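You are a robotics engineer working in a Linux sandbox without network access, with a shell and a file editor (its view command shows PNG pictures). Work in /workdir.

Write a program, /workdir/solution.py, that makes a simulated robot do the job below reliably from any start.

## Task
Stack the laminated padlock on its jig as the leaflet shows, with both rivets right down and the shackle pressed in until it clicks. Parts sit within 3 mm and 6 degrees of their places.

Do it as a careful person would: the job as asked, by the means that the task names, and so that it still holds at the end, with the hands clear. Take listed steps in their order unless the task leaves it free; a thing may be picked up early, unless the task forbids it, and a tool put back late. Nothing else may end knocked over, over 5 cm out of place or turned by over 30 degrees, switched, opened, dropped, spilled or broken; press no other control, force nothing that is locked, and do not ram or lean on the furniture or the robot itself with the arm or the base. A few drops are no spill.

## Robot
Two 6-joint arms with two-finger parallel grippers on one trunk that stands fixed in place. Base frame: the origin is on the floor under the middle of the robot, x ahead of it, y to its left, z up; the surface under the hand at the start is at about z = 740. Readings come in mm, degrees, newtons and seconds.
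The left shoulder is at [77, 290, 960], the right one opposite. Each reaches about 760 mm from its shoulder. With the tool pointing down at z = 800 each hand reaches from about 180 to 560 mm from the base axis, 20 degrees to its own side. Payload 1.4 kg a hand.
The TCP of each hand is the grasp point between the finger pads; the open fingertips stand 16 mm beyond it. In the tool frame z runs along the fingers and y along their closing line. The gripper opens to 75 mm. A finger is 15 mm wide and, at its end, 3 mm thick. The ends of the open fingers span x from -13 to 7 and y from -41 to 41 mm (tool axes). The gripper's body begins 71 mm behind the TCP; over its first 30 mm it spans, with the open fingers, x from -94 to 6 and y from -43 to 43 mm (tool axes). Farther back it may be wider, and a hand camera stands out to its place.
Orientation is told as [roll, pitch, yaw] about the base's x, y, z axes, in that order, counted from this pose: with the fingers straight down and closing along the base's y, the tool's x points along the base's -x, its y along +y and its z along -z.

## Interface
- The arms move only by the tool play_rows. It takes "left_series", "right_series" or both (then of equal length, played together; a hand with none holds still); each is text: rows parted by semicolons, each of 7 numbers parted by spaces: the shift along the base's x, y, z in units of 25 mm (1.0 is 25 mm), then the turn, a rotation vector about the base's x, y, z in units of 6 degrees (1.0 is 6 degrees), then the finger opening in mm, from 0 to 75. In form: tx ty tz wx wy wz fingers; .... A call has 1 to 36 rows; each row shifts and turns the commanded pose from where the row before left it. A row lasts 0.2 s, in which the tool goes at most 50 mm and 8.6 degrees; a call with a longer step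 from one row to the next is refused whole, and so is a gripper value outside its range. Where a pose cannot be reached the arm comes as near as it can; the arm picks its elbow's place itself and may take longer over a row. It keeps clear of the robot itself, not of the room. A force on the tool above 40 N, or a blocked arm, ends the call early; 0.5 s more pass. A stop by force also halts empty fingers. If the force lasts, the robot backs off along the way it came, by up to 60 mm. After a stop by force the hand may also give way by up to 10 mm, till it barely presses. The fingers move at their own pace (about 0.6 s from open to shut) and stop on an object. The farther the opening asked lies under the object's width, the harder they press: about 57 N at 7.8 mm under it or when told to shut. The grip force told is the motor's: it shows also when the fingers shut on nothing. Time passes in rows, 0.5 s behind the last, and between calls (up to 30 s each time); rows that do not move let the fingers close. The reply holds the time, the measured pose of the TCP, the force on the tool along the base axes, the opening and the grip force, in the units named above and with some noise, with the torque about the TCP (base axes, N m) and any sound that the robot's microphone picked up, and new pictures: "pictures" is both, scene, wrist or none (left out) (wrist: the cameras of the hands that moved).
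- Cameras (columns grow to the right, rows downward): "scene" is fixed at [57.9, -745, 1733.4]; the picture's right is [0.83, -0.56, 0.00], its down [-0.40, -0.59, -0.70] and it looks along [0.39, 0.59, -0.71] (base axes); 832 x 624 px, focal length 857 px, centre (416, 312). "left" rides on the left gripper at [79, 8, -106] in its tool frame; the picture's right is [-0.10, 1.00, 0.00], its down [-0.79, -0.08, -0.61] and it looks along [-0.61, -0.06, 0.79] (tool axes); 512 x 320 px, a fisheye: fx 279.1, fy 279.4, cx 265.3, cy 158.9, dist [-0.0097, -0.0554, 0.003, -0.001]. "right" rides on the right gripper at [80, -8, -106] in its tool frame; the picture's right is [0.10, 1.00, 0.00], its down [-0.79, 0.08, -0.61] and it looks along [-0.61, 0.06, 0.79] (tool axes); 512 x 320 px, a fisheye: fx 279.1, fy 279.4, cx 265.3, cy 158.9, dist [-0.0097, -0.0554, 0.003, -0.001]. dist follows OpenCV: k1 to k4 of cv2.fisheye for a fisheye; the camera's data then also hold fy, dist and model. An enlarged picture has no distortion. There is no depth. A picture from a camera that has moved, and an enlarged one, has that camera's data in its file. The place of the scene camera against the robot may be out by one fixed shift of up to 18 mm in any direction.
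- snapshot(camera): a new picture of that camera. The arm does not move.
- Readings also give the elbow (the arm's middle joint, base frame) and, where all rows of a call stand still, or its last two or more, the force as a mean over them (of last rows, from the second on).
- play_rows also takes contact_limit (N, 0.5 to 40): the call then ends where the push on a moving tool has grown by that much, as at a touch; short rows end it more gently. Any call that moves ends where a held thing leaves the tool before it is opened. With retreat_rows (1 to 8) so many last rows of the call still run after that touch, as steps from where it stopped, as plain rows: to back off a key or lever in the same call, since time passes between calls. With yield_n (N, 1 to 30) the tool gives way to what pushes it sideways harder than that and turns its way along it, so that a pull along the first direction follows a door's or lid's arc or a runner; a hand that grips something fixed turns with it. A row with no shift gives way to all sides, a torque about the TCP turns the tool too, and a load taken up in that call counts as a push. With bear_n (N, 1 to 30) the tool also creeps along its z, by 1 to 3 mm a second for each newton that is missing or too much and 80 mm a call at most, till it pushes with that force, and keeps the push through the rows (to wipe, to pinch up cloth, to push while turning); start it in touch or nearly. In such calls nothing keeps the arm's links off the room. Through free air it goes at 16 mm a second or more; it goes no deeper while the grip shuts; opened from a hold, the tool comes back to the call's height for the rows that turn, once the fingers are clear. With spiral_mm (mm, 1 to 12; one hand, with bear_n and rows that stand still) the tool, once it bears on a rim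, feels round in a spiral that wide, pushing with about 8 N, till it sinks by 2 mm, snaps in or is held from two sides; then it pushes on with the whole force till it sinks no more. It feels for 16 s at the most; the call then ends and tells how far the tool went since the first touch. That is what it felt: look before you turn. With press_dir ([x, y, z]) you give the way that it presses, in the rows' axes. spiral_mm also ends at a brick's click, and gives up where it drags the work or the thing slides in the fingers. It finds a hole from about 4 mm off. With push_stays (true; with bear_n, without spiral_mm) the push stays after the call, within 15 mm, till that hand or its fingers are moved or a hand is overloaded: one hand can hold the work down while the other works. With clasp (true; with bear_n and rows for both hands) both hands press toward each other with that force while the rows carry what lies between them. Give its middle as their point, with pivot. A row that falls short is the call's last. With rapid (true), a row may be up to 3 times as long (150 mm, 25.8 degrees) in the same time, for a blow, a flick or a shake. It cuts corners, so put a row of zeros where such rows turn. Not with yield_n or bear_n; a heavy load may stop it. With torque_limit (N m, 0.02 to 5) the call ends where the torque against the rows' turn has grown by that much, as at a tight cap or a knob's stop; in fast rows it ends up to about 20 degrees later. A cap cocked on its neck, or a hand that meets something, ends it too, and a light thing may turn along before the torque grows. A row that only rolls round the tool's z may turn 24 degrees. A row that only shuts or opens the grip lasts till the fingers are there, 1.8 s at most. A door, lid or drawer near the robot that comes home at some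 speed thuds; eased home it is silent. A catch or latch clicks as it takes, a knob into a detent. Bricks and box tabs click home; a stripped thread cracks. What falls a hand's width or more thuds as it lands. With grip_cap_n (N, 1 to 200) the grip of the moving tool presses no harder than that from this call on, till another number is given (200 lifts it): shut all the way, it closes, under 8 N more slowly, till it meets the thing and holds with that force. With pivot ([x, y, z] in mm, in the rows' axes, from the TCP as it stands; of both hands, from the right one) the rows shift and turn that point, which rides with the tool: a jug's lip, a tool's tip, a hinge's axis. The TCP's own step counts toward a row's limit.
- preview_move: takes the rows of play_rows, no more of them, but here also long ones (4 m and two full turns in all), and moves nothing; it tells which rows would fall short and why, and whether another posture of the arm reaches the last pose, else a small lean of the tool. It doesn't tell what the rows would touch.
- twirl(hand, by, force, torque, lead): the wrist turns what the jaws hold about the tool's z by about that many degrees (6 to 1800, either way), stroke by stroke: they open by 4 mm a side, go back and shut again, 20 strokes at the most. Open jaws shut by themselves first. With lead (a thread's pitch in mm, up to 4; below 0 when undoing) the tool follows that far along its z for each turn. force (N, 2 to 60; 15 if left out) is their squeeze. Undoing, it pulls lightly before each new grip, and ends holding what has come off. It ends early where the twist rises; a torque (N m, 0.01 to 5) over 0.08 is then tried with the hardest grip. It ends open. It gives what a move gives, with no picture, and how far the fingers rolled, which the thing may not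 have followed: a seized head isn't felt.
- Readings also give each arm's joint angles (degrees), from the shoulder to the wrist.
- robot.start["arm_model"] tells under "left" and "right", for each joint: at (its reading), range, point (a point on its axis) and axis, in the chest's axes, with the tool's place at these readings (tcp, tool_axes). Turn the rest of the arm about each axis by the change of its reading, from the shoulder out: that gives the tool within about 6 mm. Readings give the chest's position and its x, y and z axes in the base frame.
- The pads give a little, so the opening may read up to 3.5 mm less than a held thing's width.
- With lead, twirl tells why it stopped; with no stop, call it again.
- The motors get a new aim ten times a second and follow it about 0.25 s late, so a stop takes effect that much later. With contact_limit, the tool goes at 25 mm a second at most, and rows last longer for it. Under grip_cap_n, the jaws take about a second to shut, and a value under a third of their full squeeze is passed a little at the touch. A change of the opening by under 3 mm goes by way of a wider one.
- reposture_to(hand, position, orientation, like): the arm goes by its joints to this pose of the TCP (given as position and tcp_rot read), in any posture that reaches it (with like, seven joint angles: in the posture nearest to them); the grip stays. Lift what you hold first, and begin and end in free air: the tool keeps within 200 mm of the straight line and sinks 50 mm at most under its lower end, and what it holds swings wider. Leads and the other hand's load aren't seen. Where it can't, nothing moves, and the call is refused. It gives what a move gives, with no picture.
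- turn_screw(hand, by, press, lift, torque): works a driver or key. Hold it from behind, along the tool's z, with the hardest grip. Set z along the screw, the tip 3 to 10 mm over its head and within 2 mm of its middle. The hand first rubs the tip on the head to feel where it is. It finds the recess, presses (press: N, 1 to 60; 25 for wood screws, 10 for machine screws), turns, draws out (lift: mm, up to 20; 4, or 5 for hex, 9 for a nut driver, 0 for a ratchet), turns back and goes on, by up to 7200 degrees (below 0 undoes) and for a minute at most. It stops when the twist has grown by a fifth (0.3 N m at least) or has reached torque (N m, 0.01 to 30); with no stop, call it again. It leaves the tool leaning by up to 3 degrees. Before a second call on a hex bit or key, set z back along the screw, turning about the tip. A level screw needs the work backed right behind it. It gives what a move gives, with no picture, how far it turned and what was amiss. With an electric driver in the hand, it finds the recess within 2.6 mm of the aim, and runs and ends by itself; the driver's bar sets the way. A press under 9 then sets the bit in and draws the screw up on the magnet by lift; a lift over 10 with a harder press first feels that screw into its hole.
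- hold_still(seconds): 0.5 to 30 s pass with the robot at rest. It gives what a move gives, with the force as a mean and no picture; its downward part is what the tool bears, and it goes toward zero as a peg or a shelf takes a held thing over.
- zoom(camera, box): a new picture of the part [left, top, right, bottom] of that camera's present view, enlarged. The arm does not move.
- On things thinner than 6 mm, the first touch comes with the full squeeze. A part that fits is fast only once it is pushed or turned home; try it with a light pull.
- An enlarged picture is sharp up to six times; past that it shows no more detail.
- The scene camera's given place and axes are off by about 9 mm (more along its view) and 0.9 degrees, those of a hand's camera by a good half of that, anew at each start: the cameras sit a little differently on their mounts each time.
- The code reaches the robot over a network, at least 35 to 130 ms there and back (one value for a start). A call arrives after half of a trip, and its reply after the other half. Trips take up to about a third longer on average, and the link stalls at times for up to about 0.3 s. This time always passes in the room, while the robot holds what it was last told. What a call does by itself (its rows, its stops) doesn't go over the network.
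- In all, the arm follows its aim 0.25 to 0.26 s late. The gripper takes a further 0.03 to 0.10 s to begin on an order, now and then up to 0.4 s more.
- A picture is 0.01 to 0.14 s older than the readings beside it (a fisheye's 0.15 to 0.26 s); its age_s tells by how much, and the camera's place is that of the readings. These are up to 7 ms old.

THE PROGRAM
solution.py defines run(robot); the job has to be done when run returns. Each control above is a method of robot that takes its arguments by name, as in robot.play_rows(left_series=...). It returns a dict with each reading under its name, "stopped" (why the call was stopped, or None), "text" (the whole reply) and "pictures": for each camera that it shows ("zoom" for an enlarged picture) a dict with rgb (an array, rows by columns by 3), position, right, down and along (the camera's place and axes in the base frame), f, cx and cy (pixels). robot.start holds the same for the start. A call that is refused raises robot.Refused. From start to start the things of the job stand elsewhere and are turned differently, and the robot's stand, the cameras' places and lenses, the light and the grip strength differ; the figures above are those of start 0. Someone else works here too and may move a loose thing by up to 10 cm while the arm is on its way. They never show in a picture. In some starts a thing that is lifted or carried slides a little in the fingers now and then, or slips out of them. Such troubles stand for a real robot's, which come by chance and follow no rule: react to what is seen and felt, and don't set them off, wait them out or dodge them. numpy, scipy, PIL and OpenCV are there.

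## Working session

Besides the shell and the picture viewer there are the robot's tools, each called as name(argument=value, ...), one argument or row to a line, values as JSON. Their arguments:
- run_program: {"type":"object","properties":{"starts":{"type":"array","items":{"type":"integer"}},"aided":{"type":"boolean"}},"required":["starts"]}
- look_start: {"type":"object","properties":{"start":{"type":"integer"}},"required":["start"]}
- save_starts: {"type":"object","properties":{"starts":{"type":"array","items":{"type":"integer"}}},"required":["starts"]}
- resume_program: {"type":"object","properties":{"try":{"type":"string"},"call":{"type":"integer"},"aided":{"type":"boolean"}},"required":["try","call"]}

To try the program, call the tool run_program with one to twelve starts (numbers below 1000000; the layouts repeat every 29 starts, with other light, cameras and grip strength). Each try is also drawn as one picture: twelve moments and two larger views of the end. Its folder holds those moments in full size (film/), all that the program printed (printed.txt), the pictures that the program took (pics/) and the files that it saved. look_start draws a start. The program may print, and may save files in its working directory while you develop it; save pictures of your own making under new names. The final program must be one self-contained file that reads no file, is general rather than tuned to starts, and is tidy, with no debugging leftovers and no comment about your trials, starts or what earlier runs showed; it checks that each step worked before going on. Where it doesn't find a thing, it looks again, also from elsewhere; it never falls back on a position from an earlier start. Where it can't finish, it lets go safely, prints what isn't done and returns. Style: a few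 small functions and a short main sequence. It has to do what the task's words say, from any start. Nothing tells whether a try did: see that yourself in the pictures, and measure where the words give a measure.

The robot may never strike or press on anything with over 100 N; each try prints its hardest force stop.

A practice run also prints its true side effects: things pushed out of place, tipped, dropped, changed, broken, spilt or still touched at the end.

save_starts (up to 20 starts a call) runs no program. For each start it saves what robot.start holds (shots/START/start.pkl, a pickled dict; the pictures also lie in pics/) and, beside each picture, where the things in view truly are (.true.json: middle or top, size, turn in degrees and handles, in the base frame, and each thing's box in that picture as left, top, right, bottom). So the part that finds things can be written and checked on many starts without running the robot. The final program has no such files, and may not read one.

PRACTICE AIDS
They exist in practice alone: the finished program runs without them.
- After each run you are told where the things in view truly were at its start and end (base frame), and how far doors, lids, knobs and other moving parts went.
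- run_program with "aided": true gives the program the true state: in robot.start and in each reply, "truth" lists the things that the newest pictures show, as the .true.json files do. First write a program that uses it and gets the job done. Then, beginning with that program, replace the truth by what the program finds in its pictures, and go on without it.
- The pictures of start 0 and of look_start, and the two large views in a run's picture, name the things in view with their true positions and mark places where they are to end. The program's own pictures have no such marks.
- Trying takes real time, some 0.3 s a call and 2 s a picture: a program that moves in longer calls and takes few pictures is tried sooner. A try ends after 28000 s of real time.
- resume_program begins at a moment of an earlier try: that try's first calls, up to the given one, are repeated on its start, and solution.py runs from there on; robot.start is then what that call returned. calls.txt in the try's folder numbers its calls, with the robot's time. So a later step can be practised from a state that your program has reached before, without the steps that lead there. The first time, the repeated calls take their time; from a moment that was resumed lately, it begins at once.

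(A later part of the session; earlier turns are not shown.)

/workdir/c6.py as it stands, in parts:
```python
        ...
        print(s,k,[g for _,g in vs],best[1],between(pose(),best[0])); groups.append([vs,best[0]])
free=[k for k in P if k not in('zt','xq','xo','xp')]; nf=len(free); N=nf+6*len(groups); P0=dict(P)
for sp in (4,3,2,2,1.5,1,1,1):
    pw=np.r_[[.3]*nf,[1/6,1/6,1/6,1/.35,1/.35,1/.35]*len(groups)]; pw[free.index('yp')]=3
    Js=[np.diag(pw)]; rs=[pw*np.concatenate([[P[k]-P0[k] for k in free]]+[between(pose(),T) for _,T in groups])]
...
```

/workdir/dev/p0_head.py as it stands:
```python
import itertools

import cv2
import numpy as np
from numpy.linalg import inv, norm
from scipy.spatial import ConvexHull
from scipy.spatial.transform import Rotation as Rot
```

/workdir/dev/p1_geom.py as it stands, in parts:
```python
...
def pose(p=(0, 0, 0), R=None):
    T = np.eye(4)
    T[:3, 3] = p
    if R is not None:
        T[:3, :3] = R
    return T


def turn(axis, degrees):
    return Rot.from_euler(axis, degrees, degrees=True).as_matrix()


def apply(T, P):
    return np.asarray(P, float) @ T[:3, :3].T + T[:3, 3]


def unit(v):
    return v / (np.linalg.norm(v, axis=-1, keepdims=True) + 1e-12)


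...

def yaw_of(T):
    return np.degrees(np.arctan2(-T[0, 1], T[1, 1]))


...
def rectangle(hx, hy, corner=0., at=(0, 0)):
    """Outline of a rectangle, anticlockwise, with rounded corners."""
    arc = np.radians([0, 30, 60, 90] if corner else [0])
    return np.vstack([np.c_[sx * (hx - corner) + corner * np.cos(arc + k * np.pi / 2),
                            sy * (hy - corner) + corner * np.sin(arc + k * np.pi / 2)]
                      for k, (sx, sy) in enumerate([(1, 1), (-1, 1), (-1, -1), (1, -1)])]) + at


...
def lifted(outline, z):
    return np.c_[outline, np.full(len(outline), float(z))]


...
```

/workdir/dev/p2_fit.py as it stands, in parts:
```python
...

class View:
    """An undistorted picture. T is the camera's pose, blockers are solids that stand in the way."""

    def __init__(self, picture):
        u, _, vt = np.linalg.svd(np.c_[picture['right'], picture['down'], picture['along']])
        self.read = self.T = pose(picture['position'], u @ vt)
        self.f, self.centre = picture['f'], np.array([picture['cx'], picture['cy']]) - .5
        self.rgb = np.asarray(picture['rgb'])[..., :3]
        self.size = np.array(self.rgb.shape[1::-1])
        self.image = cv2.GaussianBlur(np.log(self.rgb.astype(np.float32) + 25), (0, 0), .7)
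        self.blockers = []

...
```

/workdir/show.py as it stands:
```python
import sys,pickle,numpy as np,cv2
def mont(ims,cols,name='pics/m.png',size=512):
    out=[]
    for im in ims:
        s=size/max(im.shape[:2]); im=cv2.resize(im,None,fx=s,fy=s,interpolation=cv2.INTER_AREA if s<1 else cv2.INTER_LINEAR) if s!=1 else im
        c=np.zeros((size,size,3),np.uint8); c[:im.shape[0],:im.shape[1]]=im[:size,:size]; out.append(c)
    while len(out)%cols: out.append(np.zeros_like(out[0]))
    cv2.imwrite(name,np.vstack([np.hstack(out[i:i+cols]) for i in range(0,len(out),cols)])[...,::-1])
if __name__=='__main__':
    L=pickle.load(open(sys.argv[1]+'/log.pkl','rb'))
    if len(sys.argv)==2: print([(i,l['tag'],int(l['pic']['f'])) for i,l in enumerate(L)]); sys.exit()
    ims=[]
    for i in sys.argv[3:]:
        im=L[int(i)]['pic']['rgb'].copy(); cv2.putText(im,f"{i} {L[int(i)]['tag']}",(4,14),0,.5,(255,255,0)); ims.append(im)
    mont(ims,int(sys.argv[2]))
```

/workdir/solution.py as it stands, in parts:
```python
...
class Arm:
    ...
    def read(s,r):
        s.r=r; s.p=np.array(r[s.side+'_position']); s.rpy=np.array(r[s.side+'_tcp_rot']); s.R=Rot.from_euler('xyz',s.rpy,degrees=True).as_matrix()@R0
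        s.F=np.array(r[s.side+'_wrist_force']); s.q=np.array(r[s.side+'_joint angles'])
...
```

View /workdir/pics/m.png

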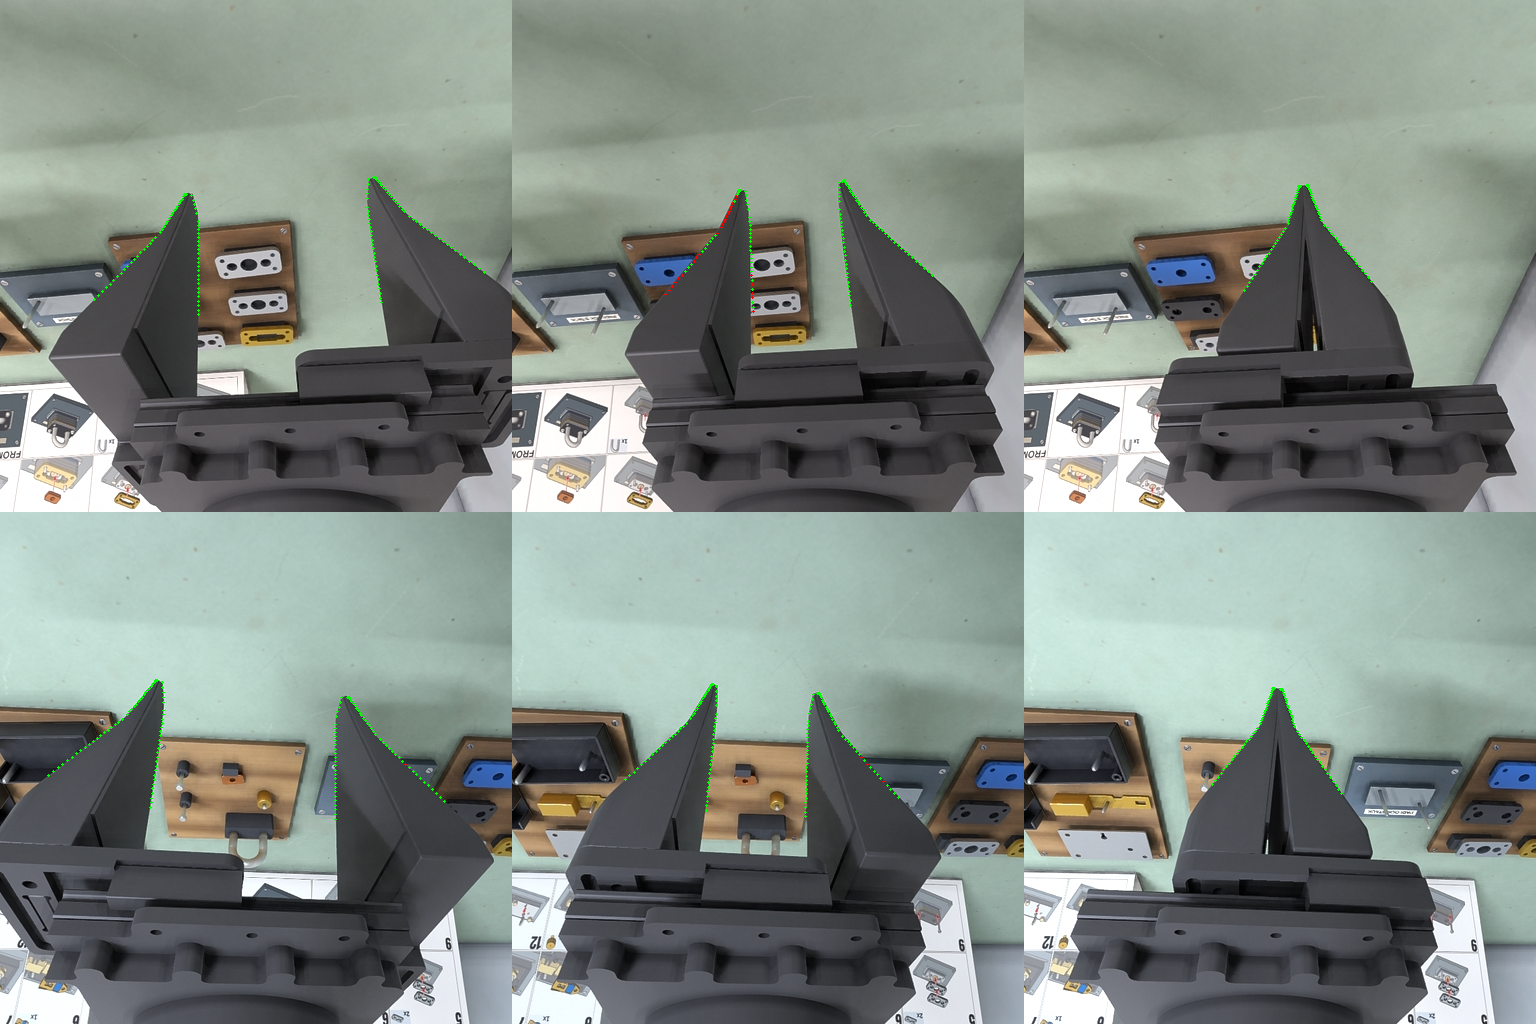

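```bash
cd /workdir && sed -i "s/^P=dict.*/P=dict(xo=6,t0=2.4,t1=6.5,z1=-11,t2=18,x1=6,x2=6,xp=5.5,zp=15.8,xf=-5,xs=-36,zt=16,yp=0,xq=5.5,d40=0,d0=0)/; s/not in('zt','xq','xo','xp')/not in('zt','xq','xo','xp','zp')/; s#h=g/2;#h=(g+(P['d0'] if g<5 else P['d40'] if g<60 else 0))/2;#; s/pw\[free.index('yp')\]=3/pw[free.index('yp')]=.5/" c6.py && python c6.py | tail -13
```

```text
{'xo': 6.0, 't0': 3.93, 't1': 8.46, 'z1': -12.33, 't2': 19.87, 'x1': 6.51, 'x2': 6.76, 'xp': 5.5, 'zp': 15.8, 'xf': -6.67, 'xs': -29.58, 'zt': 16.0, 'yp': 0.95, 'xq': 5.5, 'd40': -0.67, 'd0': -3.9}
[-7.06  6.92  8.81 -0.48  0.03 -0.72] [np.float64(0.79), np.float64(0.77), np.float64(0.86)] [-0.14  0.5   0.34  0.31  0.05  0.76]
[-3.31 -1.52  9.62  0.66  0.28  0.44] [np.float64(0.84), np.float64(0.84), np.float64(0.88)] [-0.02 -0.31 -0.09 -0.35 -0.16 -0.55]
[-0.99  1.87  4.37 -0.63 -0.34 -0.26] [np.float64(0.86), np.float64(0.86), np.float64(0.85)] [-0.01  0.18  0.19  0.3   0.2   0.4 ]
[ 9.11  4.97 -8.71 -0.51 -0.01 -0.02] [np.float64(0.77), np.float64(0.81), np.float64(0.84)] [-0.16  0.05  0.59  0.13 -0.1   0.2 ]
[-10.95   1.94   6.41  -0.41  -0.25   0.12] [np.float64(0.83), np.float64(0.82), np.float64(0.81)] [ 0.13  0.04 -0.13  0.08  0.21  0.01]
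[-1.8   3.55  0.41 -0.27  0.38  0.09] [np.float64(0.83), np.float64(0.83), np.float64(0.87)] [-0.16  0.02  0.13  0.04 -0.26  0.09]
[ 2.66 -3.22 -9.92 -0.37 -0.3   0.02] [np.float64(0.82), np.float64(0.77), np.float64(0.81)] [0.03 0.1  0.26 0.07 0.22 0.16]
[ 4.01  2.94 -0.85 -0.11  0.29  0.32] [np.float64(0.84), np.float64(0.83), np.float64(0.87)] [-0.13 -0.11  0.09 -0.09 -0.14 -0.18]
[-5.05 -2.78  5.37 -0.43  0.15  0.59] [np.float64(0.84), np.float64(0.8), np.float64(0.83)] [ 0.07 -0.25 -0.3  -0.02 -0.05 -0.34]
[ 4.9  -7.45 -0.83 -0.4  -0.05  0.5 ] [np.float64(0.85), np.float64(0.83), np.float64(0.72)] [ 0.01 -0.05 -0.1  -0.06  0.05 -0.17]
[-1.89  6.53 -2.67 -0.09 -0.11  0.19] [np.float64(0.85), np.float64(0.83), np.float64(0.85)] [-0.03 -0.1   0.16 -0.06  0.09 -0.14]
[-2.41 -4.06 -5.58 -0.17 -0.01  0.45] [np.float64(0.76), np.float64(0.8), np.float64(0.87)] [-0.12 -0.25  0.72 -0.07  0.05 -0.3 ]
```

```bash
cd /workdir && sed -i "s/^P=dict.*/P=dict(xo=6,t0=2.9,t1=7.3,z1=-12,t2=18.5,x1=6,x2=6,xp=5.5,zp=15.8,xf=-5,xs=-32,zt=16,yp=0,xq=5.5,d40=0,d0=-2)/; s/not in('zt','xq','xo','xp','zp')/not in('zt','xq','xo','xp','d40')/; s/pw\[free.index('yp')\]=.5/pw[free.index('yp')]=500/" c6.py && python c6.py | tail -13
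```

```text
{'xo': 6.0, 't0': 2.99, 't1': 7.52, 'z1': -11.38, 't2': 19.3, 'x1': 6.21, 'x2': 6.51, 'xp': 5.5, 'zp': 15.78, 'xf': -5.87, 'xs': -29.24, 'zt': 16.0, 'yp': 0.0, 'xq': 5.5, 'd40': 0.0, 'd0': -2.23}
[-4.99  6.96  5.38 -0.44  0.01 -0.64] [np.float64(0.74), np.float64(0.79), np.float64(0.85)] [-0.35  0.49  0.83  0.25  0.07  0.66]
[-1.43 -1.65  6.45  0.68  0.28  0.42] [np.float64(0.85), np.float64(0.85), np.float64(0.88)] [-0.1  -0.29  0.14 -0.35 -0.14 -0.53]
[ 0.87  2.04  1.35 -0.67 -0.33 -0.29] [np.float64(0.87), np.float64(0.84), np.float64(0.86)] [-0.07  0.15  0.29  0.31  0.17  0.4 ]
[ 10.73   4.69 -11.37  -0.42  -0.01   0.04] [np.float64(0.77), np.float64(0.77), np.float64(0.81)] [-0.19  0.03  0.6   0.07 -0.09  0.07]
[-8.93  2.04  3.37 -0.46 -0.23  0.1 ] [np.float64(0.83), np.float64(0.8), np.float64(0.83)] [0.05 0.03 0.03 0.11 0.2  0.04]
[ 0.05  3.28 -2.53 -0.24  0.41  0.12] [np.float64(0.82), np.float64(0.8), np.float64(0.87)] [-0.22  0.05  0.31  0.02 -0.24  0.07]
[  4.42  -2.96 -12.61  -0.43  -0.3   -0.  ] [np.float64(0.83), np.float64(0.79), np.float64(0.81)] [-0.04  0.11  0.3   0.1   0.17  0.2 ]
[ 5.73  2.68 -3.82 -0.06  0.22  0.33] [np.float64(0.84), np.float64(0.81), np.float64(0.87)] [-0.18 -0.08  0.26 -0.11 -0.09 -0.18]
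[-3.15 -2.6   2.4  -0.42  0.13  0.55] [np.float64(0.85), np.float64(0.76), np.float64(0.84)] [ 0.02 -0.2  -0.12 -0.05 -0.01 -0.28]
[ 6.59 -7.45 -3.68 -0.39 -0.07  0.52] [np.float64(0.85), np.float64(0.81), np.float64(0.75)] [-0.05 -0.04 -0.05 -0.06  0.02 -0.17]
[-0.07  6.58 -5.5  -0.09 -0.12  0.19] [np.float64(0.84), np.float64(0.8), np.float64(0.85)] [-0.09 -0.08  0.27 -0.06  0.08 -0.12]
[-0.56 -4.15 -8.42 -0.13 -0.02  0.46] [np.float64(0.75), np.float64(0.79), np.float64(0.87)] [-0.18 -0.24  0.76 -0.1   0.   -0.31]
```

```bash
cd /workdir && cat dev/e4.py c3.py c4.py; python show.py runs/008_start2 3 1 2 5 6 7 14
```

```text
def run(robot):
    L=Arm(robot,'left'); R=Arm(robot,'right')
    J=[500,-45,765]
    R.go([430,-190,900],ori(0,0)); 
    look(R,[520,-200,750],260,'trayR')
    R.go([480,-200,860],ori(0,10)); look(R,[520,-200,750],220,'trayR')
    R.go([500,-200,810],ori(0,5)); look(R,[480,-210,750],150,'trayR'); look(R,[510,-208,758],55,'cyl'); look(R,[513,-165,750],55,'bar'); look(R,[476,-255,765],70,'rivet')
    R.go([440,-200,810],ori(0,35)); look(R,[510,-208,758],60,'cyl'); look(R,[476,-255,765],70,'rivet');look(R,[562,-184,780],110,'shackle')
    R.go([490,-185,830],ori(0,25)); look(R,[562,-184,780],110,'shackle')
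    R.go([490,-120,870],ori(0,10)); look(R,J,180,'jig')
    R.go([500,-45,840],ori(0,10)); look(R,J,170,'jig')
    R.go([520,-45,820],ori(0,15)); look(R,J,150,'jig')
    R.go([440,-45,810],ori(0,40)); look(R,J,150,'jig'); look(R,J,80,'jig')
    R.go([400,-250,900],ori(0,0))
    L.go([440,110,920],ori(0,0)); look(L,[526,118,750],300,'trayL')
    L.go([480,110,870],ori(0,10)); look(L,[526,118,750],270,'trayL')
    L.go([490,70,820],ori(0,10)); look(L,[462,70,760],95,'keyhole'); look(L,[525,64,760],95,'splate')
    L.go([500,166,820],ori(0,10)); look(L,[465,165,760],95,'core'); look(L,[526,166,760],95,'core')
    L.go([590,166,810],ori(0,25)); look(L,[590,166,760],95,'latch')
    L.go([560,70,810],ori(0,25)); look(L,[525,64,760],95,'splate')
    L.go([460,70,850],ori(-45,15)); look(L,J,160,'jig')
    R.go([450,-100,850],ori(0,0))
    look(L,[450,-100,850],110,'fingR'); slook(L,[450,-100,860],130,'fingRs')
    R.go(grip=20,still=4); look(L,[450,-100,850],110,'fingR'); 
    L.go([440,60,850],ori(-70,35)); look(L,[450,-100,850],100,'fingR');  look(L,[450,-100,845],55,'fingR')
    R.go([450,-100,880],ori(0,30),grip=75); 
    for A in (L,R):
        for g in (75,50,25,0):
            A.go(grip=g,still=4); look(A,A.p+A.R[:,2]*5,110,f'self{g}')
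    save()
exec(open('calib.py').read())
import json
L=pickle.load(open('runs/008_start2/log.pkl','rb')); rng=np.random.default_rng(0)
def slab(hx,hy,z0,z1,eye,step=3,at=(0,0)):
    e=loop(rectangle(hx,hy,at=at),z1,step); b=loop(rectangle(hx,hy,at=at),z0,step); return [e,b[facing(b,eye)]]
def scene(f):
    pic=json.load(open(f+'.json')); pic['rgb']=cv2.imread(f+'.png')[...,::-1]; return View(pic)
def can(r,at,z0,z1,eye,n=20):
    b=ring(r,at,z0,n); return [ring(r,at,z1,n),b[facing(b,eye)],rod(upright(at,z0+1,z1-1,8),r,eye)]
P=dict(hx=80,hy=75,th=8,sx=73.5,sy=68.5,tx=-50,ty=-27,tx2=-2,tr=5.5,tz=14,rx=-50,ry=21,rw=5,rl=7,rz=10,kx=36,ky=44,kw=10,kl=27,kz=20,hr=4,hz=30,hr2=2.8,hz2=34,rr=2,cx=-8,cy=59,cr=8,cz=14,sr=2.5,sz=20,bx=-34,by=23,bw=7,bl=11.5,bz=5,bh=3,byaw=8)
for k in('ty','ry','ky','cy','by'): P[k]-=12
for k in('tx','tx2','rx','kx','cx','bx'): P[k]-=2
def tray(P,small=True):
    def shape(eye):
        e=slab(P['hx'],P['hy'],-P['th'],0,eye,3.3)+[ring(3.5,c,.9,10) for c in rectangle(P['sx'],P['sy'])]
        if small:
          for x in ('tx','tx2'):
            c=(P[x],P['ty']); e+=can(P['tr'],c,0,P['tz'],eye)+[ring(P['hr2'],c,P['hz2'],12),rod(upright(c,17,27,8),P['rr'],eye)]
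            b=ring(P['hr'],c,P['hz'],16); e+=[b[facing(b,eye)]]
          e+=slab(P['rw'],P['rl'],0,P['rz'],eye,1.3,(P['rx'],P['ry']))+slab(P['kw'],P['kl'],0,P['kz'],eye,2.3,(P['kx'],P['ky']))
        return np.vstack(e)
    return shape
items=[]
for i in (0,1,2):
    v=View(L[i]['pic']); T,s=multistart([v],tray(P,0),pose([526,-225,748]),[20]*3+[5]*3,rng,20,[6,6,2,1,1,1]); print(i,s,between(pose(),T)); items.append([v,lambda P:tray(P,0),T,1])
v=scene('runs/004_start1/pics/013_zoom'); T,s=multistart([v],tray(P,0),pose([506,-225,755]),[20]*3+[1]*3,rng,20,[4,4,2,0,0,1]); print(s,between(pose(),T)); items.append([v,lambda P:tray(P,0),T,1])
bundle(items,P,['hx','hy','th','sx'],(5,4,3,2,1,1))
pickle.dump([(it[2]) for it in items],open('c3.pkl','wb'))
for v,m,T,_ in items: print(score([v],m(P),T),between(pose(),T))
mont([draw(v,[(tray(P),T)]) for v,m,T,_ in items[1:]],3)
PL=dict(hx=97,hy=89,th=8,sx=90.5,sy=82.5)
items=[]
for i in (15,16):
    v=View(L[i]['pic']); T,s=multistart([v],tray(PL,0),pose([528,125,748]),[20]*3+[5]*3,rng,20,[6,6,2,1,1,1]); print(i,s,between(pose(),T)); items.append([v,lambda P:tray(P,0),T,1])
bundle(items,PL,['hx','hy','th','sx'],(5,4,3,2,1,1))
for v,m,T,_ in items: print(score([v],m(PL),T),between(pose(),T))
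v=items[1][0]; T=items[1][2]; v.T=inv(T)@v.T
exec(open('c2.py').read().split('P=dict')[1].split('items=[]')[0].replace('(hx=16.5','P=dict(hx=16.5',1))
P.update(qx=9.5,qy=25,cr=8.45,ly=17,lr=5.27,sr=5.27,kr=5.3)
for kind,p in (('keyhole',(-64,-48)),('core',(0,48)),('core',(-64,45)),('splate',(-3,-54))):
    T1,s=multistart([v],mk(kind)(P),pose([*p,15]),[20]*3+[.01,.01,5],rng,8,[2,2,1,0,0,1]); print(kind,s,between(pose(),T1))
exec(open('c3.py').read().split('items=[]')[0])
P=dict(hx=77,hy=72,th=6.4,sx=70.3,sy=65.5,tx=-48,ty=-45,tx2=0,tr=5.5,tz=14,rx=-48,ry=3,rw=4,rl=7,rz=10,kx=38,ky=26,kw=10,kl=27,kz=20,hr=4,hz=30,hr2=2.8,hz2=34,rr=2)
items=[]
for i in (0,1,2):
    v=View(L[i]['pic']); T,s=multistart([v],tray(P,0),pose([524,-210,746]),[20]*3+[5]*3,rng,10,[4,4,2,1,1,1]); print(i,s,between(pose(),T)); items.append([v,tray,T,1])
for i in (5,):
    items.append([View(L[i]['pic']),tray,items[2][2],0])
v=scene('runs/004_start1/pics/013_zoom'); T,s=multistart([v],tray(P,0),pose([508,-225,757]),[20]*3+[1]*3,rng,20,[4,4,2,0,0,1]); print(s,between(pose(),T)); items.append([v,tray,T,1])
bundle(items,P,['tx','ty','tx2','rx','ry','kx','ky'],(8,6,5,4,3))
P['tx2']=P['tx']+48
bundle(items,P,[k for k in P if k not in('tx','tx2')],(4,3,2,2,1,1))
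for i in (7,8,9):
    v=View(L[i]['pic']); T,s=multistart([v],tray(P),pose([524,-210,746]),[20]*3+[2]*3,rng,30,[4,4,2,1,1,1]); print(i,s,between(pose(),T)); items.append([v,tray,T,1])
bundle(items,P,[k for k in P if k not in('sy',)],(3,2,2,1,1))
for v,m,T,_ in items: print(score([v],m(P),T),between(pose(),T))
pickle.dump((P,[it[2] for it in items]),open('c4.pkl','wb'))
mont([draw(v,[(tray(P),T)]) for v,m,T,_ in items[2:]],3)
```

View /workdir/pics/m.png

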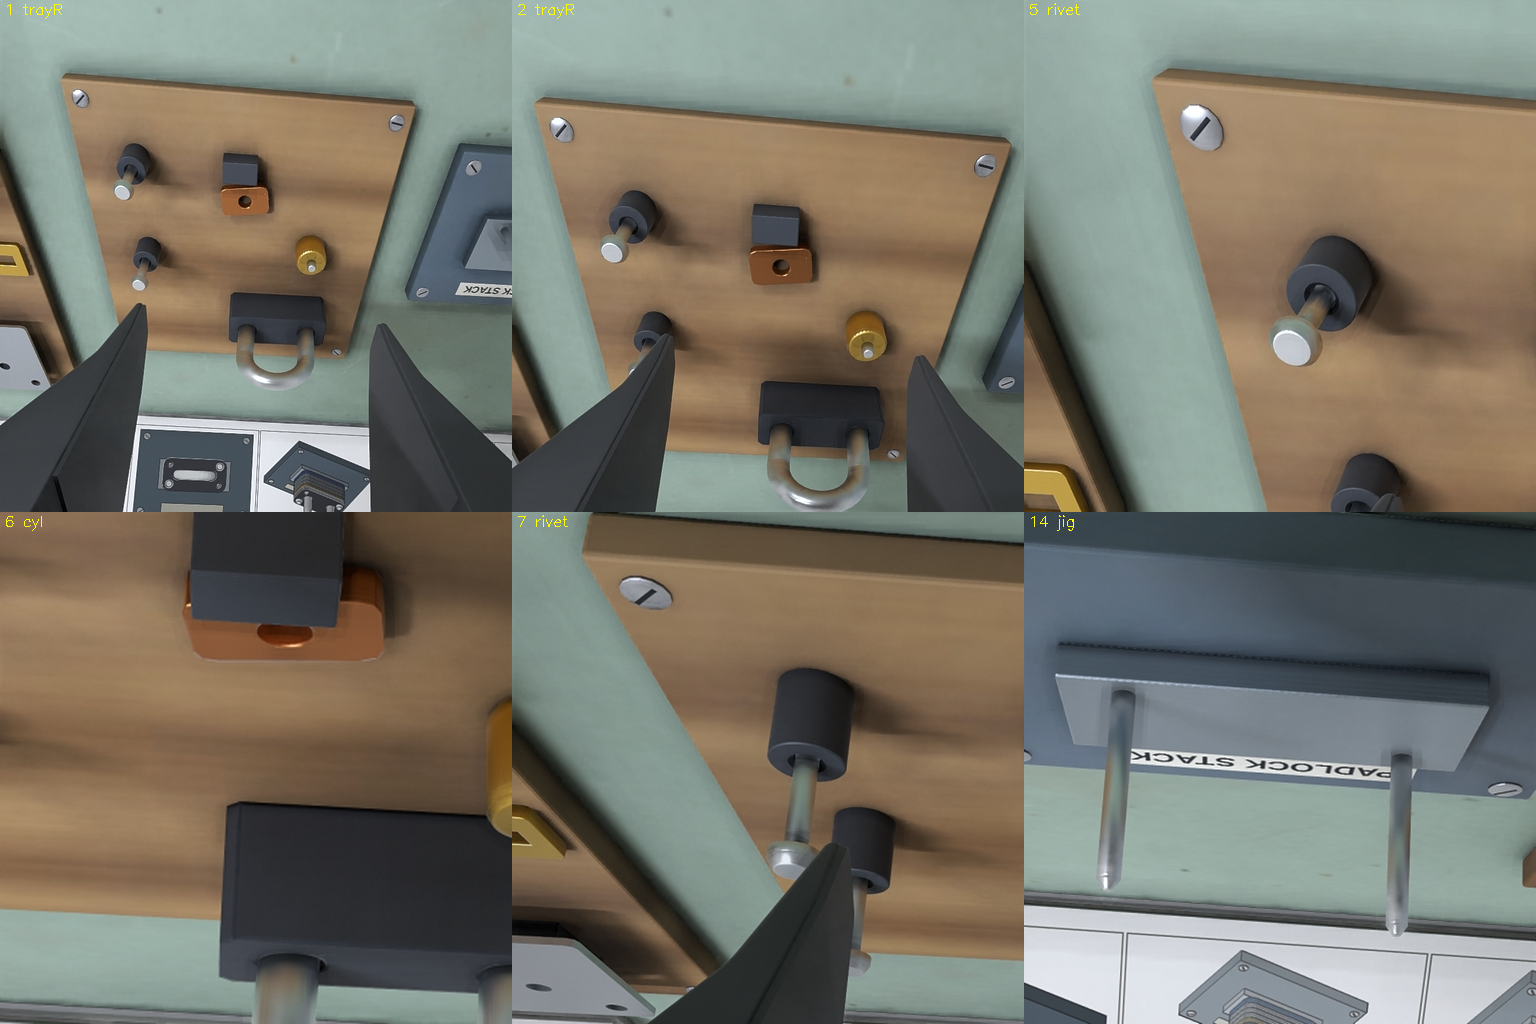

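```bash
cd /workdir && cat dev/jbase.py dev/e2.py dev/e3.py an2.py an3.py an4.py plot.py; ls pics runs/006_start1 runs/007_start1
```

```text
def fk(model,q):
    p=np.array(model['tcp'],float); R=np.array(model['tool_axes']).T
    u,_,vt=np.linalg.svd(R); R=u@vt
    for i in range(6,-1,-1):
        a=np.array(model['axis'][i])
        if not a.any(): continue
        Q=Rot.from_rotvec(a/np.linalg.norm(a)*np.radians(q[i]-model['at'][i])).as_matrix()
        c=np.array(model['point'][i]); p=c+Q@(p-c); R=Q@R
    return p+[0,0,960],R
IDX=[0,1,3,4,5,6]
def ik(model,p,R,q):
    from scipy.optimize import least_squares
    q=np.array(q,float)
    def f(x):
        q[IDX]=x; pp,RR=fk(model,q)
        return np.r_[pp-p,200*Rot.from_matrix(RR@R.T).as_rotvec()]
    q[IDX]=least_squares(f,q[IDX]).x
    return q
class JArm(Arm):
    def init(s):
        s.m=s.robot.start['arm_model'][s.side]; s.q0=ik(s.m,s.cp,s.cR,s.q)
    def jgo(s,dqs,tag='',**kw):
        rows=[]
        for dq in dqs:
            q=s.q0.copy(); q[IDX]+=dq
            p,R=fk(s.m,q)
            rows.append(' '.join(f'{v:.6f}' for v in np.r_[(p-s.cp)/25,np.degrees(Rot.from_matrix(R@s.cR.T).as_rotvec())/6,s.grip]))
            s.cp,s.cR=p,R
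        r=s.robot.play_rows(**{s.side+'_series':';'.join(rows)},**kw); s.read(r)
        LOG.append(dict(tag=tag,dqs=np.array([np.zeros(6)+d for d in dqs]),q0=s.q0,r={k:v for k,v in r.items() if k!='pictures'},m=s.m,side=s.side))
def run(robot):
    L=JArm(robot,'left')
    L.go([420,70,880],ori(0,30))
    L.go([500,-45,870]); L.init()
    S=np.array([.5,1,-1,1,1,.5])
    for k in list(range(30))+list(range(30,-30,-1))+list(range(-30,1)): L.jgo([S*k*.1],'A')
    for k in range(10): L.jgo([S*0]*5,'B')
    rng=np.random.default_rng(0)
    for k in range(60): L.jgo([S*rng.uniform(-2,2,6)],'C')
    for n in (1,3,8):
        for k in range(6):
            L.jgo([S*-1.5,S*-3],'Db'); L.jgo([S*(-3+3*(i+1)/n) for i in range(n)],f'D{n}')
    for k in range(8):
        c=S*rng.uniform(-1,1,6)
        L.jgo([c+S*(-1)**i*2.2*(1-i/16) for i in range(17)],'F')
    c=S*0
    for a in np.r_[np.arange(.4,2.2,.1),-np.arange(.4,2.2,.1)]:
        L.jgo([S*a,S*0],'E')
    print(L.r['text'])
    save()
def run(robot):
    L=JArm(robot,'left')
    L.go([420,70,880],ori(0,30))
    L.go([500,-45,870]); L.init()
    S=np.array([.5,1,-1,1,1,.5])
    for k in range(15): L.jgo([S*0],'H')
    for k in range(15): L.jgo([S*.0005*(-1)**k],'G')
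    for k in range(15): L.jgo([S*.02*(-1)**k],'G2')
    for k in range(10): L.jgo([S*.02*(-1)**i for i in range(10)],'I')
    for k in range(15): L.jgo([np.array([0,0,0,0,0,3.])*(k%2)],'J6')
    for k in list(range(30))+list(range(30,-1,-1)): L.jgo([S*k*.1],'A',contact_limit=30)
    for k in list(range(30))+list(range(30,-1,-1)): L.jgo([-S*k*.1],'A',yield_n=30)
    print(L.r['text'])
    save()
import sys,pickle,numpy as np
from kin import *
import plot
from scipy.optimize import least_squares
np.set_printoptions(precision=2,suppress=True,linewidth=200,floatmode='fixed',sign=' ')
IDX=[0,1,3,4,5,6]
def qest(m,r,side):
    q=np.array(r[side+'_joint angles']); qr=q.copy(); p=np.array(r[side+'_position']); R=Rot.from_euler('xyz',r[side+'_tcp_rot'],degrees=True).as_matrix()@R0
    def f(x):
        q[IDX]=x; pp,RR=fk(m,q)
        return np.r_[(pp-p)/.1,np.degrees(Rot.from_matrix(RR@R.T).as_rotvec())/.04,(q-qr)[IDX]/.04]
    return least_squares(f,qr[IDX]).x
if __name__=='__main__':
    L=pickle.load(open(sys.argv[1]+'/log.pkl','rb'))
    Q=np.array([qest(l['m'],l['r'],l['side'])-l['q0'][IDX] for l in L]); C=np.array([l['dqs'][-1] for l in L]); T=np.array([l['tag'] for l in L])
    n=np.arange(len(L))
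    plot.save('pics/p.png',[plot.panel([(n,C[:,j]),(n,Q[:,j])],f'joint {IDX[j]}') for j in range(6)])
    pickle.dump((Q,C,T),open(sys.argv[1]+'/q.pkl','wb'))
    for t in ('B','D1','D3','D8','F'):
        print(t); print((Q-C)[T==t].T)
import sys,pickle,numpy as np
from kin import *
import plot
np.set_printoptions(precision=2,suppress=True,linewidth=200,floatmode='fixed',sign=' ')
IDX=[0,1,3,4,5,6]
L=pickle.load(open(sys.argv[1]+'/log.pkl','rb')); Q,C,T=pickle.load(open(sys.argv[1]+'/q.pkl','rb'))
def jac(m,q):
    p,R=fk(m,q); J=np.zeros((6,6))
    for k,i in enumerate(IDX):
        q2=q.copy(); q2[i]+=.01; p2,R2=fk(m,q2)
        J[:3,k]=(p2-p)/np.radians(.01)/1000; J[3:,k]=Rot.from_matrix(R2@R.T).as_rotvec()/np.radians(.01)
    return J
tau=[];E=[]
for l,q,c in zip(L,Q,C):
    qq=l['q0'].copy(); qq[IDX]+=q; qc=l['q0'].copy(); qc[IDX]+=c
    J=jac(l['m'],qq); tau.append(J.T@np.r_[l['r']['left_wrist_force'],l['r']['left_moment']])
    p,R=fk(l['m'],qq); pc,Rc=fk(l['m'],qc); E.append(np.r_[p-pc,np.degrees(Rot.from_matrix(R@Rc.T).as_rotvec())])
tau=np.array(tau);E=np.array(E); n=np.arange(len(L))
print(J*np.pi/180*np.r_[[1000]*3,[57.3]*3][:,None])
plot.save('pics/p.png',[plot.panel([(n,(Q-C)[:,j]),(n,tau[:,j]*[1,1,1,4,8,8][j])],f'joint {IDX[j]} err, tau',h=170) for j in range(6)]+[plot.panel([(n,E[:,j]) for j in range(3)],'xyz err',h=300)])
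import sys,pickle,numpy as np
from kin import *
np.set_printoptions(precision=1,suppress=True,linewidth=220,floatmode='fixed',sign=' ')
IDX=[0,1,3,4,5,6]
L=pickle.load(open(sys.argv[1]+'/log.pkl','rb')); Q,C,T=pickle.load(open(sys.argv[1]+'/q.pkl','rb'))
E=[]
for l,q,c in zip(L,Q,C):
    qq=l['q0'].copy(); qq[IDX]+=q; qc=l['q0'].copy(); qc[IDX]+=c
    p,R=fk(l['m'],qq); pc,Rc=fk(l['m'],qc); E.append(np.r_[p-pc,np.degrees(Rot.from_matrix(R@Rc.T).as_rotvec())])
E=np.array(E)
for t in sys.argv[2:]:
    print(t); print(E[T==t].T[:,:30]); print('dt',np.diff([l['r']['t'] for l in L if l['tag']==t])[:8])
import numpy as np, cv2
COL=[(200,60,0),(0,0,220),(0,150,0),(150,0,150),(0,140,200),(90,90,90)]
def panel(series,title='',w=1500,h=220):
    im=np.full((h,w,3),255,np.uint8)
    xs=[np.asarray(s[0],float) for s in series]; ys=[np.asarray(s[1],float) for s in series]
    x0,x1=min(x.min() for x in xs),max(x.max() for x in xs); y0,y1=min(y.min() for y in ys),max(y.max() for y in ys)
    if y1-y0<1e-9: y1=y0+1
    X=lambda x:(50+(x-x0)/(x1-x0)*(w-60)); Y=lambda y:(h-15-(y-y0)/(y1-y0)*(h-30))
    st=10**np.floor(np.log10((y1-y0)/2)); st=st*2 if (y1-y0)/st>10 else st
    for y in np.arange(np.ceil(y0/st),np.floor(y1/st)+1)*st:
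        cv2.line(im,(50,int(Y(y))),(w,int(Y(y))),(225,225,225) if abs(y)>1e-9 else (150,150,150)); cv2.putText(im,f'{y:.3g}',(2,int(Y(y))+4),0,.4,(0,0,0))
    st=10**np.floor(np.log10((x1-x0)/2))
    for x in np.arange(np.ceil(x0/st),np.floor(x1/st)+1)*st: cv2.putText(im,f'{x:.4g}',(int(X(x)),h-2),0,.35,(0,0,0))
    for k,(x,y) in enumerate(zip(xs,ys)):
        P=np.c_[X(x),Y(y)].astype(np.int32)
        if len(series[k])<3: cv2.polylines(im,[P],False,COL[k%6],1,cv2.LINE_AA)
        for p in P: cv2.circle(im,tuple(int(v) for v in p),2,COL[k%6],-1)
    cv2.putText(im,title,(60,12),0,.45,(0,0,0))
    return im
def save(name,panels): cv2.imwrite(name,np.vstack(panels))
pics:
leaf.png
m.png
m1.png
m2.png
p.png

runs/006_start1:
calls.txt
film
film.png
log.pkl
pics
printed.txt
q.pkl
solution.py

runs/007_start1:
calls.txt
film
film.png
log.pkl
pics
printed.txt
q.pkl
solution.py
```

```bash
cd /workdir && python an3.py runs/006_start1 && python an4.py runs/007_start1 G2 I
```

```text
[[-6.01 -1.17 -3.04 -3.08  1.75 -0.00]
 [-7.69  1.02  2.64  2.68  2.32 -0.77]
 [ 0.00 -9.40 -5.52 -1.11  0.46  0.00]
 [-0.00  0.66  0.66  0.66  0.69 -0.50]
 [ 0.00  0.76  0.76  0.76 -0.60  0.00]
 [-1.00  0.00 -0.00  0.00  0.40  0.87]]
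G2
[[ 1.7  1.0  1.1  0.7  0.5 -0.2 -0.0 -0.2 -0.1 -0.2 -0.1  0.3  0.3  0.2  0.3]
 [ 1.0  0.6  0.6  0.9  0.5  0.0  0.1  0.0 -0.0 -0.0 -0.1 -0.2 -0.3 -0.4 -0.3]
 [ 5.6  5.3  5.5  5.0  5.4  4.8  5.1  4.9  5.1  4.9  5.1  4.3  4.6  4.4  4.6]
 [-0.7 -0.6 -0.6 -0.5 -0.5 -0.5 -0.5 -0.5 -0.5 -0.5 -0.5 -0.5 -0.5 -0.5 -0.5]
 [-0.4 -0.3 -0.3 -0.2 -0.2 -0.1 -0.1 -0.1 -0.1 -0.1 -0.1 -0.1 -0.1 -0.1 -0.1]
 [-0.2 -0.2 -0.2 -0.2 -0.2 -0.2 -0.2 -0.2 -0.2 -0.2 -0.2 -0.2 -0.2 -0.2 -0.2]]
dt [ 0.7  0.8  0.7  0.8  0.7  0.8  0.7  0.8]
I
[[ 0.7 -1.0 -0.9 -1.2 -1.4 -1.0 -0.7 -0.4 -1.2  0.1]
 [ 0.1 -0.3 -0.0  0.4  0.2  0.2 -0.3 -0.3  0.0 -0.5]
 [ 4.1  2.8  3.0 -0.8 -0.3  1.7  2.9  3.2  0.4  3.3]
 [-0.4 -0.2 -0.2 -0.1 -0.1 -0.1 -0.2 -0.2 -0.1 -0.3]
 [-0.0  0.1  0.1  0.3  0.3  0.2  0.1  0.1  0.3  0.0]
 [-0.1 -0.2 -0.2 -0.2 -0.1 -0.1 -0.1 -0.1 -0.1 -0.1]]
dt [ 2.6  2.5  2.6  2.5  2.6  2.5  2.6  2.6]
```

View /workdir/pics/p.png

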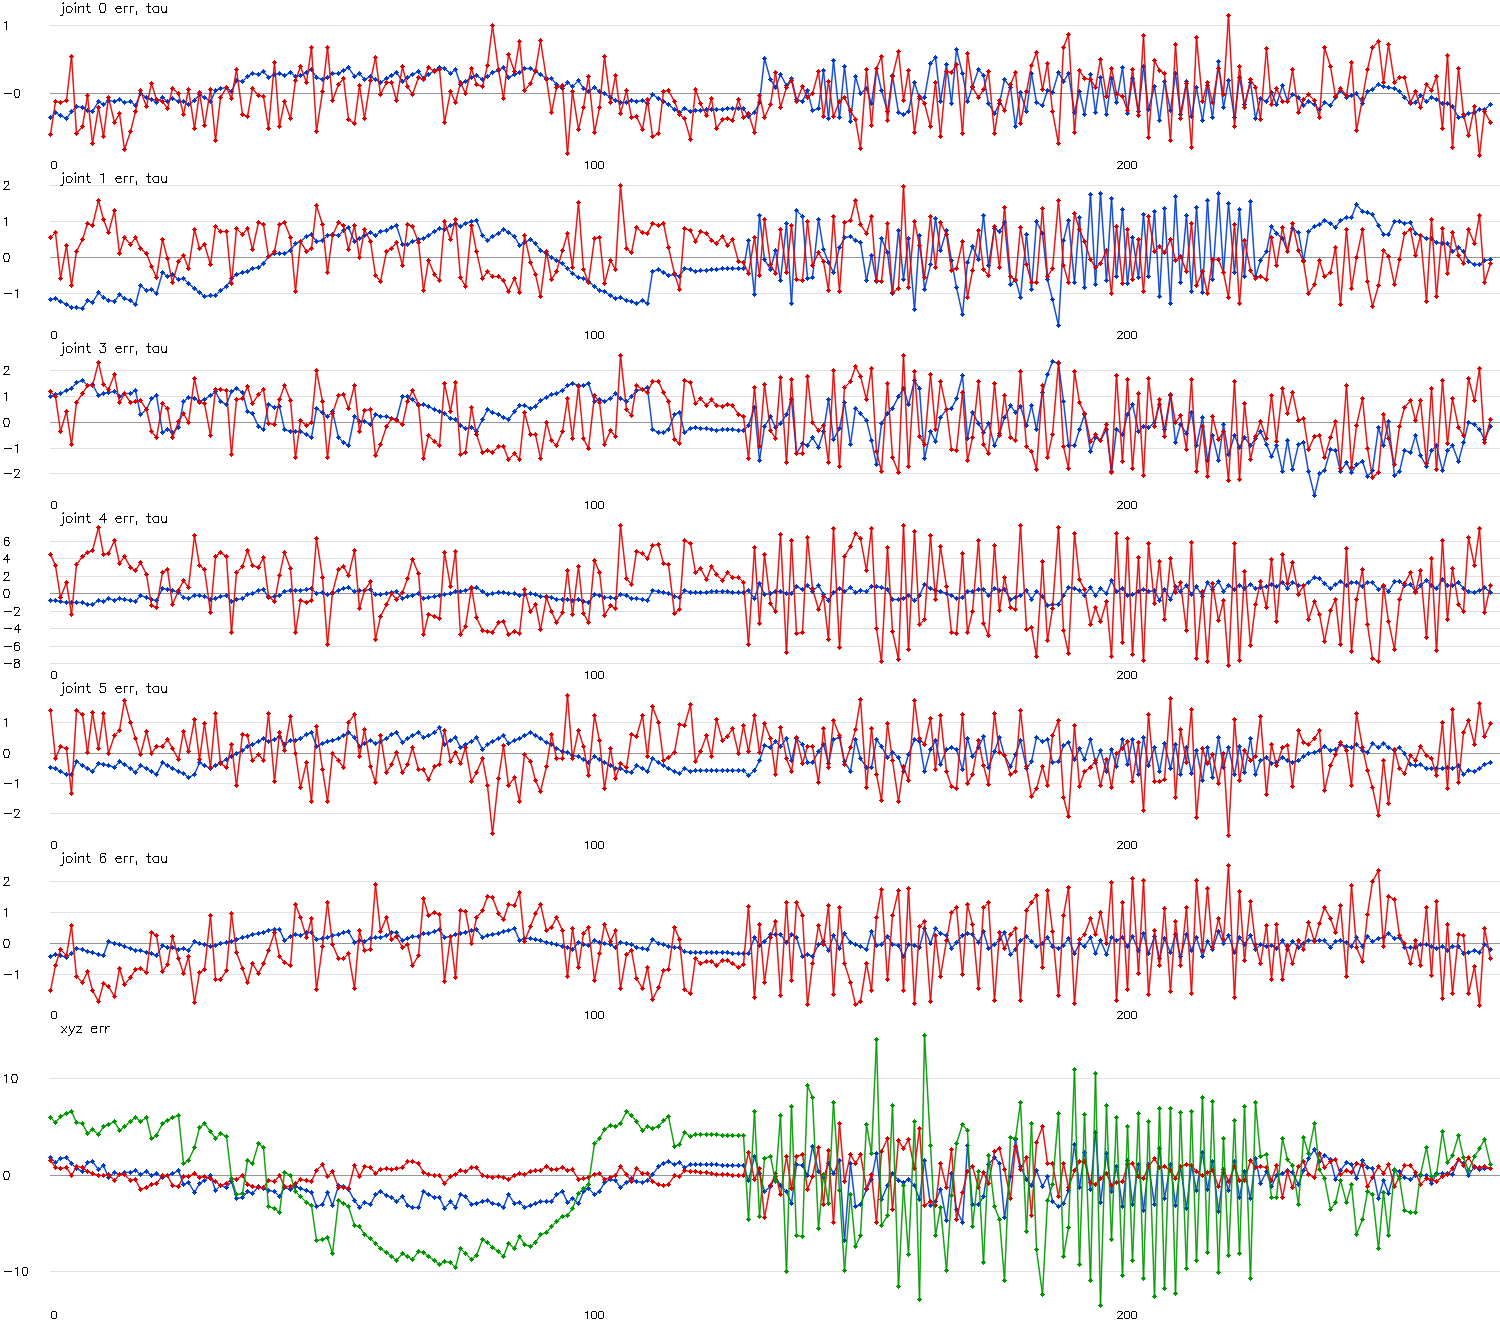

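```bash
cd /workdir && cat > dev/p4_hand.py <<'E'


# ---------------------------------------------------------------- the arms

class Hand:
    """One arm. read is the tool's pose as the motors tell it, aim the pose last commanded."""

    def __init__(self, robot, side):
        self.robot, self.side, self.model = robot, side, robot.start['arm_model'][side]
        self.lens = robot.start['pictures'][side]
        self.note(robot.start)
        self.aim, self.grip = self.read, 75
        self.mount = inv(self.read) @ camera_of(self.lens)

    def note(self, reply):
        self.reply, self.opening = reply, reply[self.side + '_opening']
        self.joints = np.array(reply[self.side + '_joint angles'], float)
        self.read = pose(reply[self.side + '_position'], turn('xyz', reply[self.side + '_tcp_rot']) @ DOWN)

    def chain(self, joints):
        """The tool's pose at these joint angles, and its Jacobian in mm and degrees."""
        model, T, axes = self.model, pose(self.reply['chest position']), []
        for i in JOINTS:
            axis, point = unit(np.array(model['axis'][i], float)), np.array(model['point'][i], float)
            axes.append((T[:3, :3] @ axis, apply(T, point)))
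            R = Rot.from_rotvec(axis * (joints[i] - model['at'][i]), degrees=True).as_matrix()
            T = T @ pose(point - R @ point, R)
        T = T @ pose(model['tcp'], Rot.from_matrix(np.transpose(model['tool_axes'])).as_matrix())
        return T, np.array([[*np.radians(np.cross(axis, T[:3, 3] - point)), *axis] for axis, point in axes]).T

    def play(self, poses, **options):
        rows = []
        for T in poses:
            rows.append(' '.join(f'{v:.5f}' for v in [*offset(self.aim, T) / ROW_UNITS, self.grip]))
            self.aim = T
        self.note(self.robot.play_rows(**{self.side + '_series': ';'.join(rows)}, **options))

    def glide(self, goal, pace=20.):
        step = offset(self.aim, goal)
        n = int(min(35, max(norm(step[:3]) / pace, norm(step[3:]) / 5) + 1))
        self.play([moved(self.aim, step * (k + 1) / n) for k in range(n)])

    def zoom(self, points):
        """An enlarged picture that covers these points, given in the camera's axes."""
        radial = norm(points[:, :2], axis=1, keepdims=True) + 1e-9
        angle = np.arctan2(radial, points[:, 2:])
        bent = angle * np.polyval([*self.lens['dist'][::-1], 1], angle ** 2)
        uv = self.lens['f'] * bent * points[:, :2] / radial + [self.lens['cx'], self.lens['cy']]
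        middle, half = (uv.min(0) + uv.max(0)) / 2, np.maximum(np.ptp(uv, axis=0) / 2, 40)
        middle = np.clip(middle, 20, [492, 300])
        box = np.r_[np.maximum(middle - half, 0), np.minimum(middle + half, [512, 320])]
        reply = self.robot.zoom(camera=self.side, box=[int(v) for v in box])
        self.note(reply)
        return reply['pictures']['zoom']
E
python - <<'E'
s=open('/workdir/dev/p1_geom.py').read()
s=s.replace('''def yaw_of(T):''','''def moved(T, step):
    """T shifted (mm) and turned (degrees) about the room's axes, through its own origin."""
    return pose(T[:3, 3] + step[:3], Rot.from_rotvec(step[3:], degrees=True).as_matrix() @ T[:3, :3])


def offset(A, B):
    """The step that moves A onto B."""
    return np.r_[B[:3, 3] - A[:3, 3], Rot.from_matrix(B[:3, :3] @ A[:3, :3].T).as_rotvec(degrees=True)]


def tool_at(p, yaw=0., lean=0., roll=0.):
    """The tool at p, turned by yaw, its fingers leaning forward and sideways from straight down."""
    return pose(p, turn('z', yaw) @ turn('x', roll) @ turn('y', -lean) @ DOWN)


def yaw_of(T):''')
open('/workdir/dev/p1_geom.py','w').write(s)
s=open('/workdir/dev/p0_head.py').read()
s+='''
DOWN = np.diag([-1., 1, -1])
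JOINTS = [0, 1, 3, 4, 5, 6]
ROW_UNITS = np.array([25., 25, 25, 6, 6, 6])
'''
open('/workdir/dev/p0_head.py','w').write(s)
s=open('/workdir/dev/p2_fit.py').read()
s=s.replace('''class View:''','''def camera_of(picture):
    axes = np.c_[picture['right'], picture['down'], picture['along']]
    return pose(picture['position'], Rot.from_matrix(axes).as_matrix())


class View:''').replace('''        u, _, vt = np.linalg.svd(np.c_[picture['right'], picture['down'], picture['along']])
        self.read = self.T = pose(picture['position'], u @ vt)
''','''        self.T = camera_of(picture)
''')
open('/workdir/dev/p2_fit.py','w').write(s)
E
cat > dev/e6.py <<'E'

import pickle
LOG=[]
def shot(H,pts,tag):
    p=H.zoom(apply(inv(H.read@H.mount),np.array(pts,float))); LOG.append(dict(tag=tag,pic=p,read=H.read,aim=H.aim,q=H.joints,side=H.side,g=H.opening))
def box(c,hx,hy): return lifted(rectangle(hx,hy,at=c[:2]),c[2])
def run(robot):
    L,R=Hand(robot,'left'),Hand(robot,'right'); rng=np.random.default_rng(0); D=[]
    for H in (L,R):
        shot(H,apply(H.read,[[6,y,z] for y in (-65,65) for z in (-30,30)]),'self')
        for s in (1,-1): shot(H,apply(H.read,[[6,s*40+y,z] for y in (-20,20) for z in (-15,30)]),'tip')
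    L.glide(tool_at([450,60,925])); L.play([L.aim]); shot(L,box([526,50,750],130,200),'survey')
    L.glide(tool_at([400,220,925]))
    R.glide(tool_at([460,-140,915])); R.play([R.aim]); shot(R,box([520,-140,750],120,190),'survey')
    R.glide(tool_at([400,-260,925]))
    for H,lean in ((L,35),(R,20)):
        home=H.aim
        H.glide(tool_at([500,-45,860],0,lean)); H.glide(tool_at([500,-45,835],0,lean)); base=H.aim
        d=np.array([.4,1.3,1.,.7,.6,.5])
        for k in range(160):
            _,J=H.chain(H.joints); before=H.read
            u=d*rng.uniform(-1,1,6)*1.3+np.clip(np.linalg.solve(J,offset(H.read,base))*.25,-d*.5,d*.5)
            prev=np.linalg.solve(J,offset(H.read,H.aim))
            H.play([moved(H.read,J@u)]); D.append(dict(side=H.side,u=u,prev=prev,dq=np.linalg.solve(J,offset(before,H.read)),J=J,F=H.reply[H.side+'_wrist_force'],read=H.read))
            if k%8==0: shot(H,box([505,-45,755],50,68),'jig')
        H.glide(tool_at([500,-45,880],0,lean)); H.glide(home)
    pickle.dump(LOG,open('log.pkl','wb')); pickle.dump((D,robot.start['arm_model']),open('d.pkl','wb'))
E
cat dev/p0_head.py dev/p1_geom.py dev/p2_fit.py dev/p4_hand.py dev/e6.py > solution.py; python -c "
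import solution,pickle,numpy as np
class R: start=pickle.load(open('shots/0/start.pkl','rb'))
H=solution.Hand(R,'left'); T,J=H.chain(H.joints); print(solution.offset(T,H.read), H.mount, H.lens.keys())"
```

```text
[ 0.3057751   0.19639244  0.04462996  0.04387251 -0.06598212 -0.00577828] [[-9.88073796e-02 -7.87786842e-01 -6.07971211e-01  8.16433290e+01]
 [ 9.95106560e-01 -7.81042500e-02 -6.05199234e-02  7.72554403e+00]
 [ 1.91663788e-04 -6.10975956e-01  7.91649130e-01 -1.06757121e+02]
 [ 0.00000000e+00  0.00000000e+00  0.00000000e+00  1.00000000e+00]] dict_keys(['position', 'right', 'down', 'along', 'f', 'cx', 'cy', 'fy', 'dist', 'model', 'age_s', 'rgb'])
```

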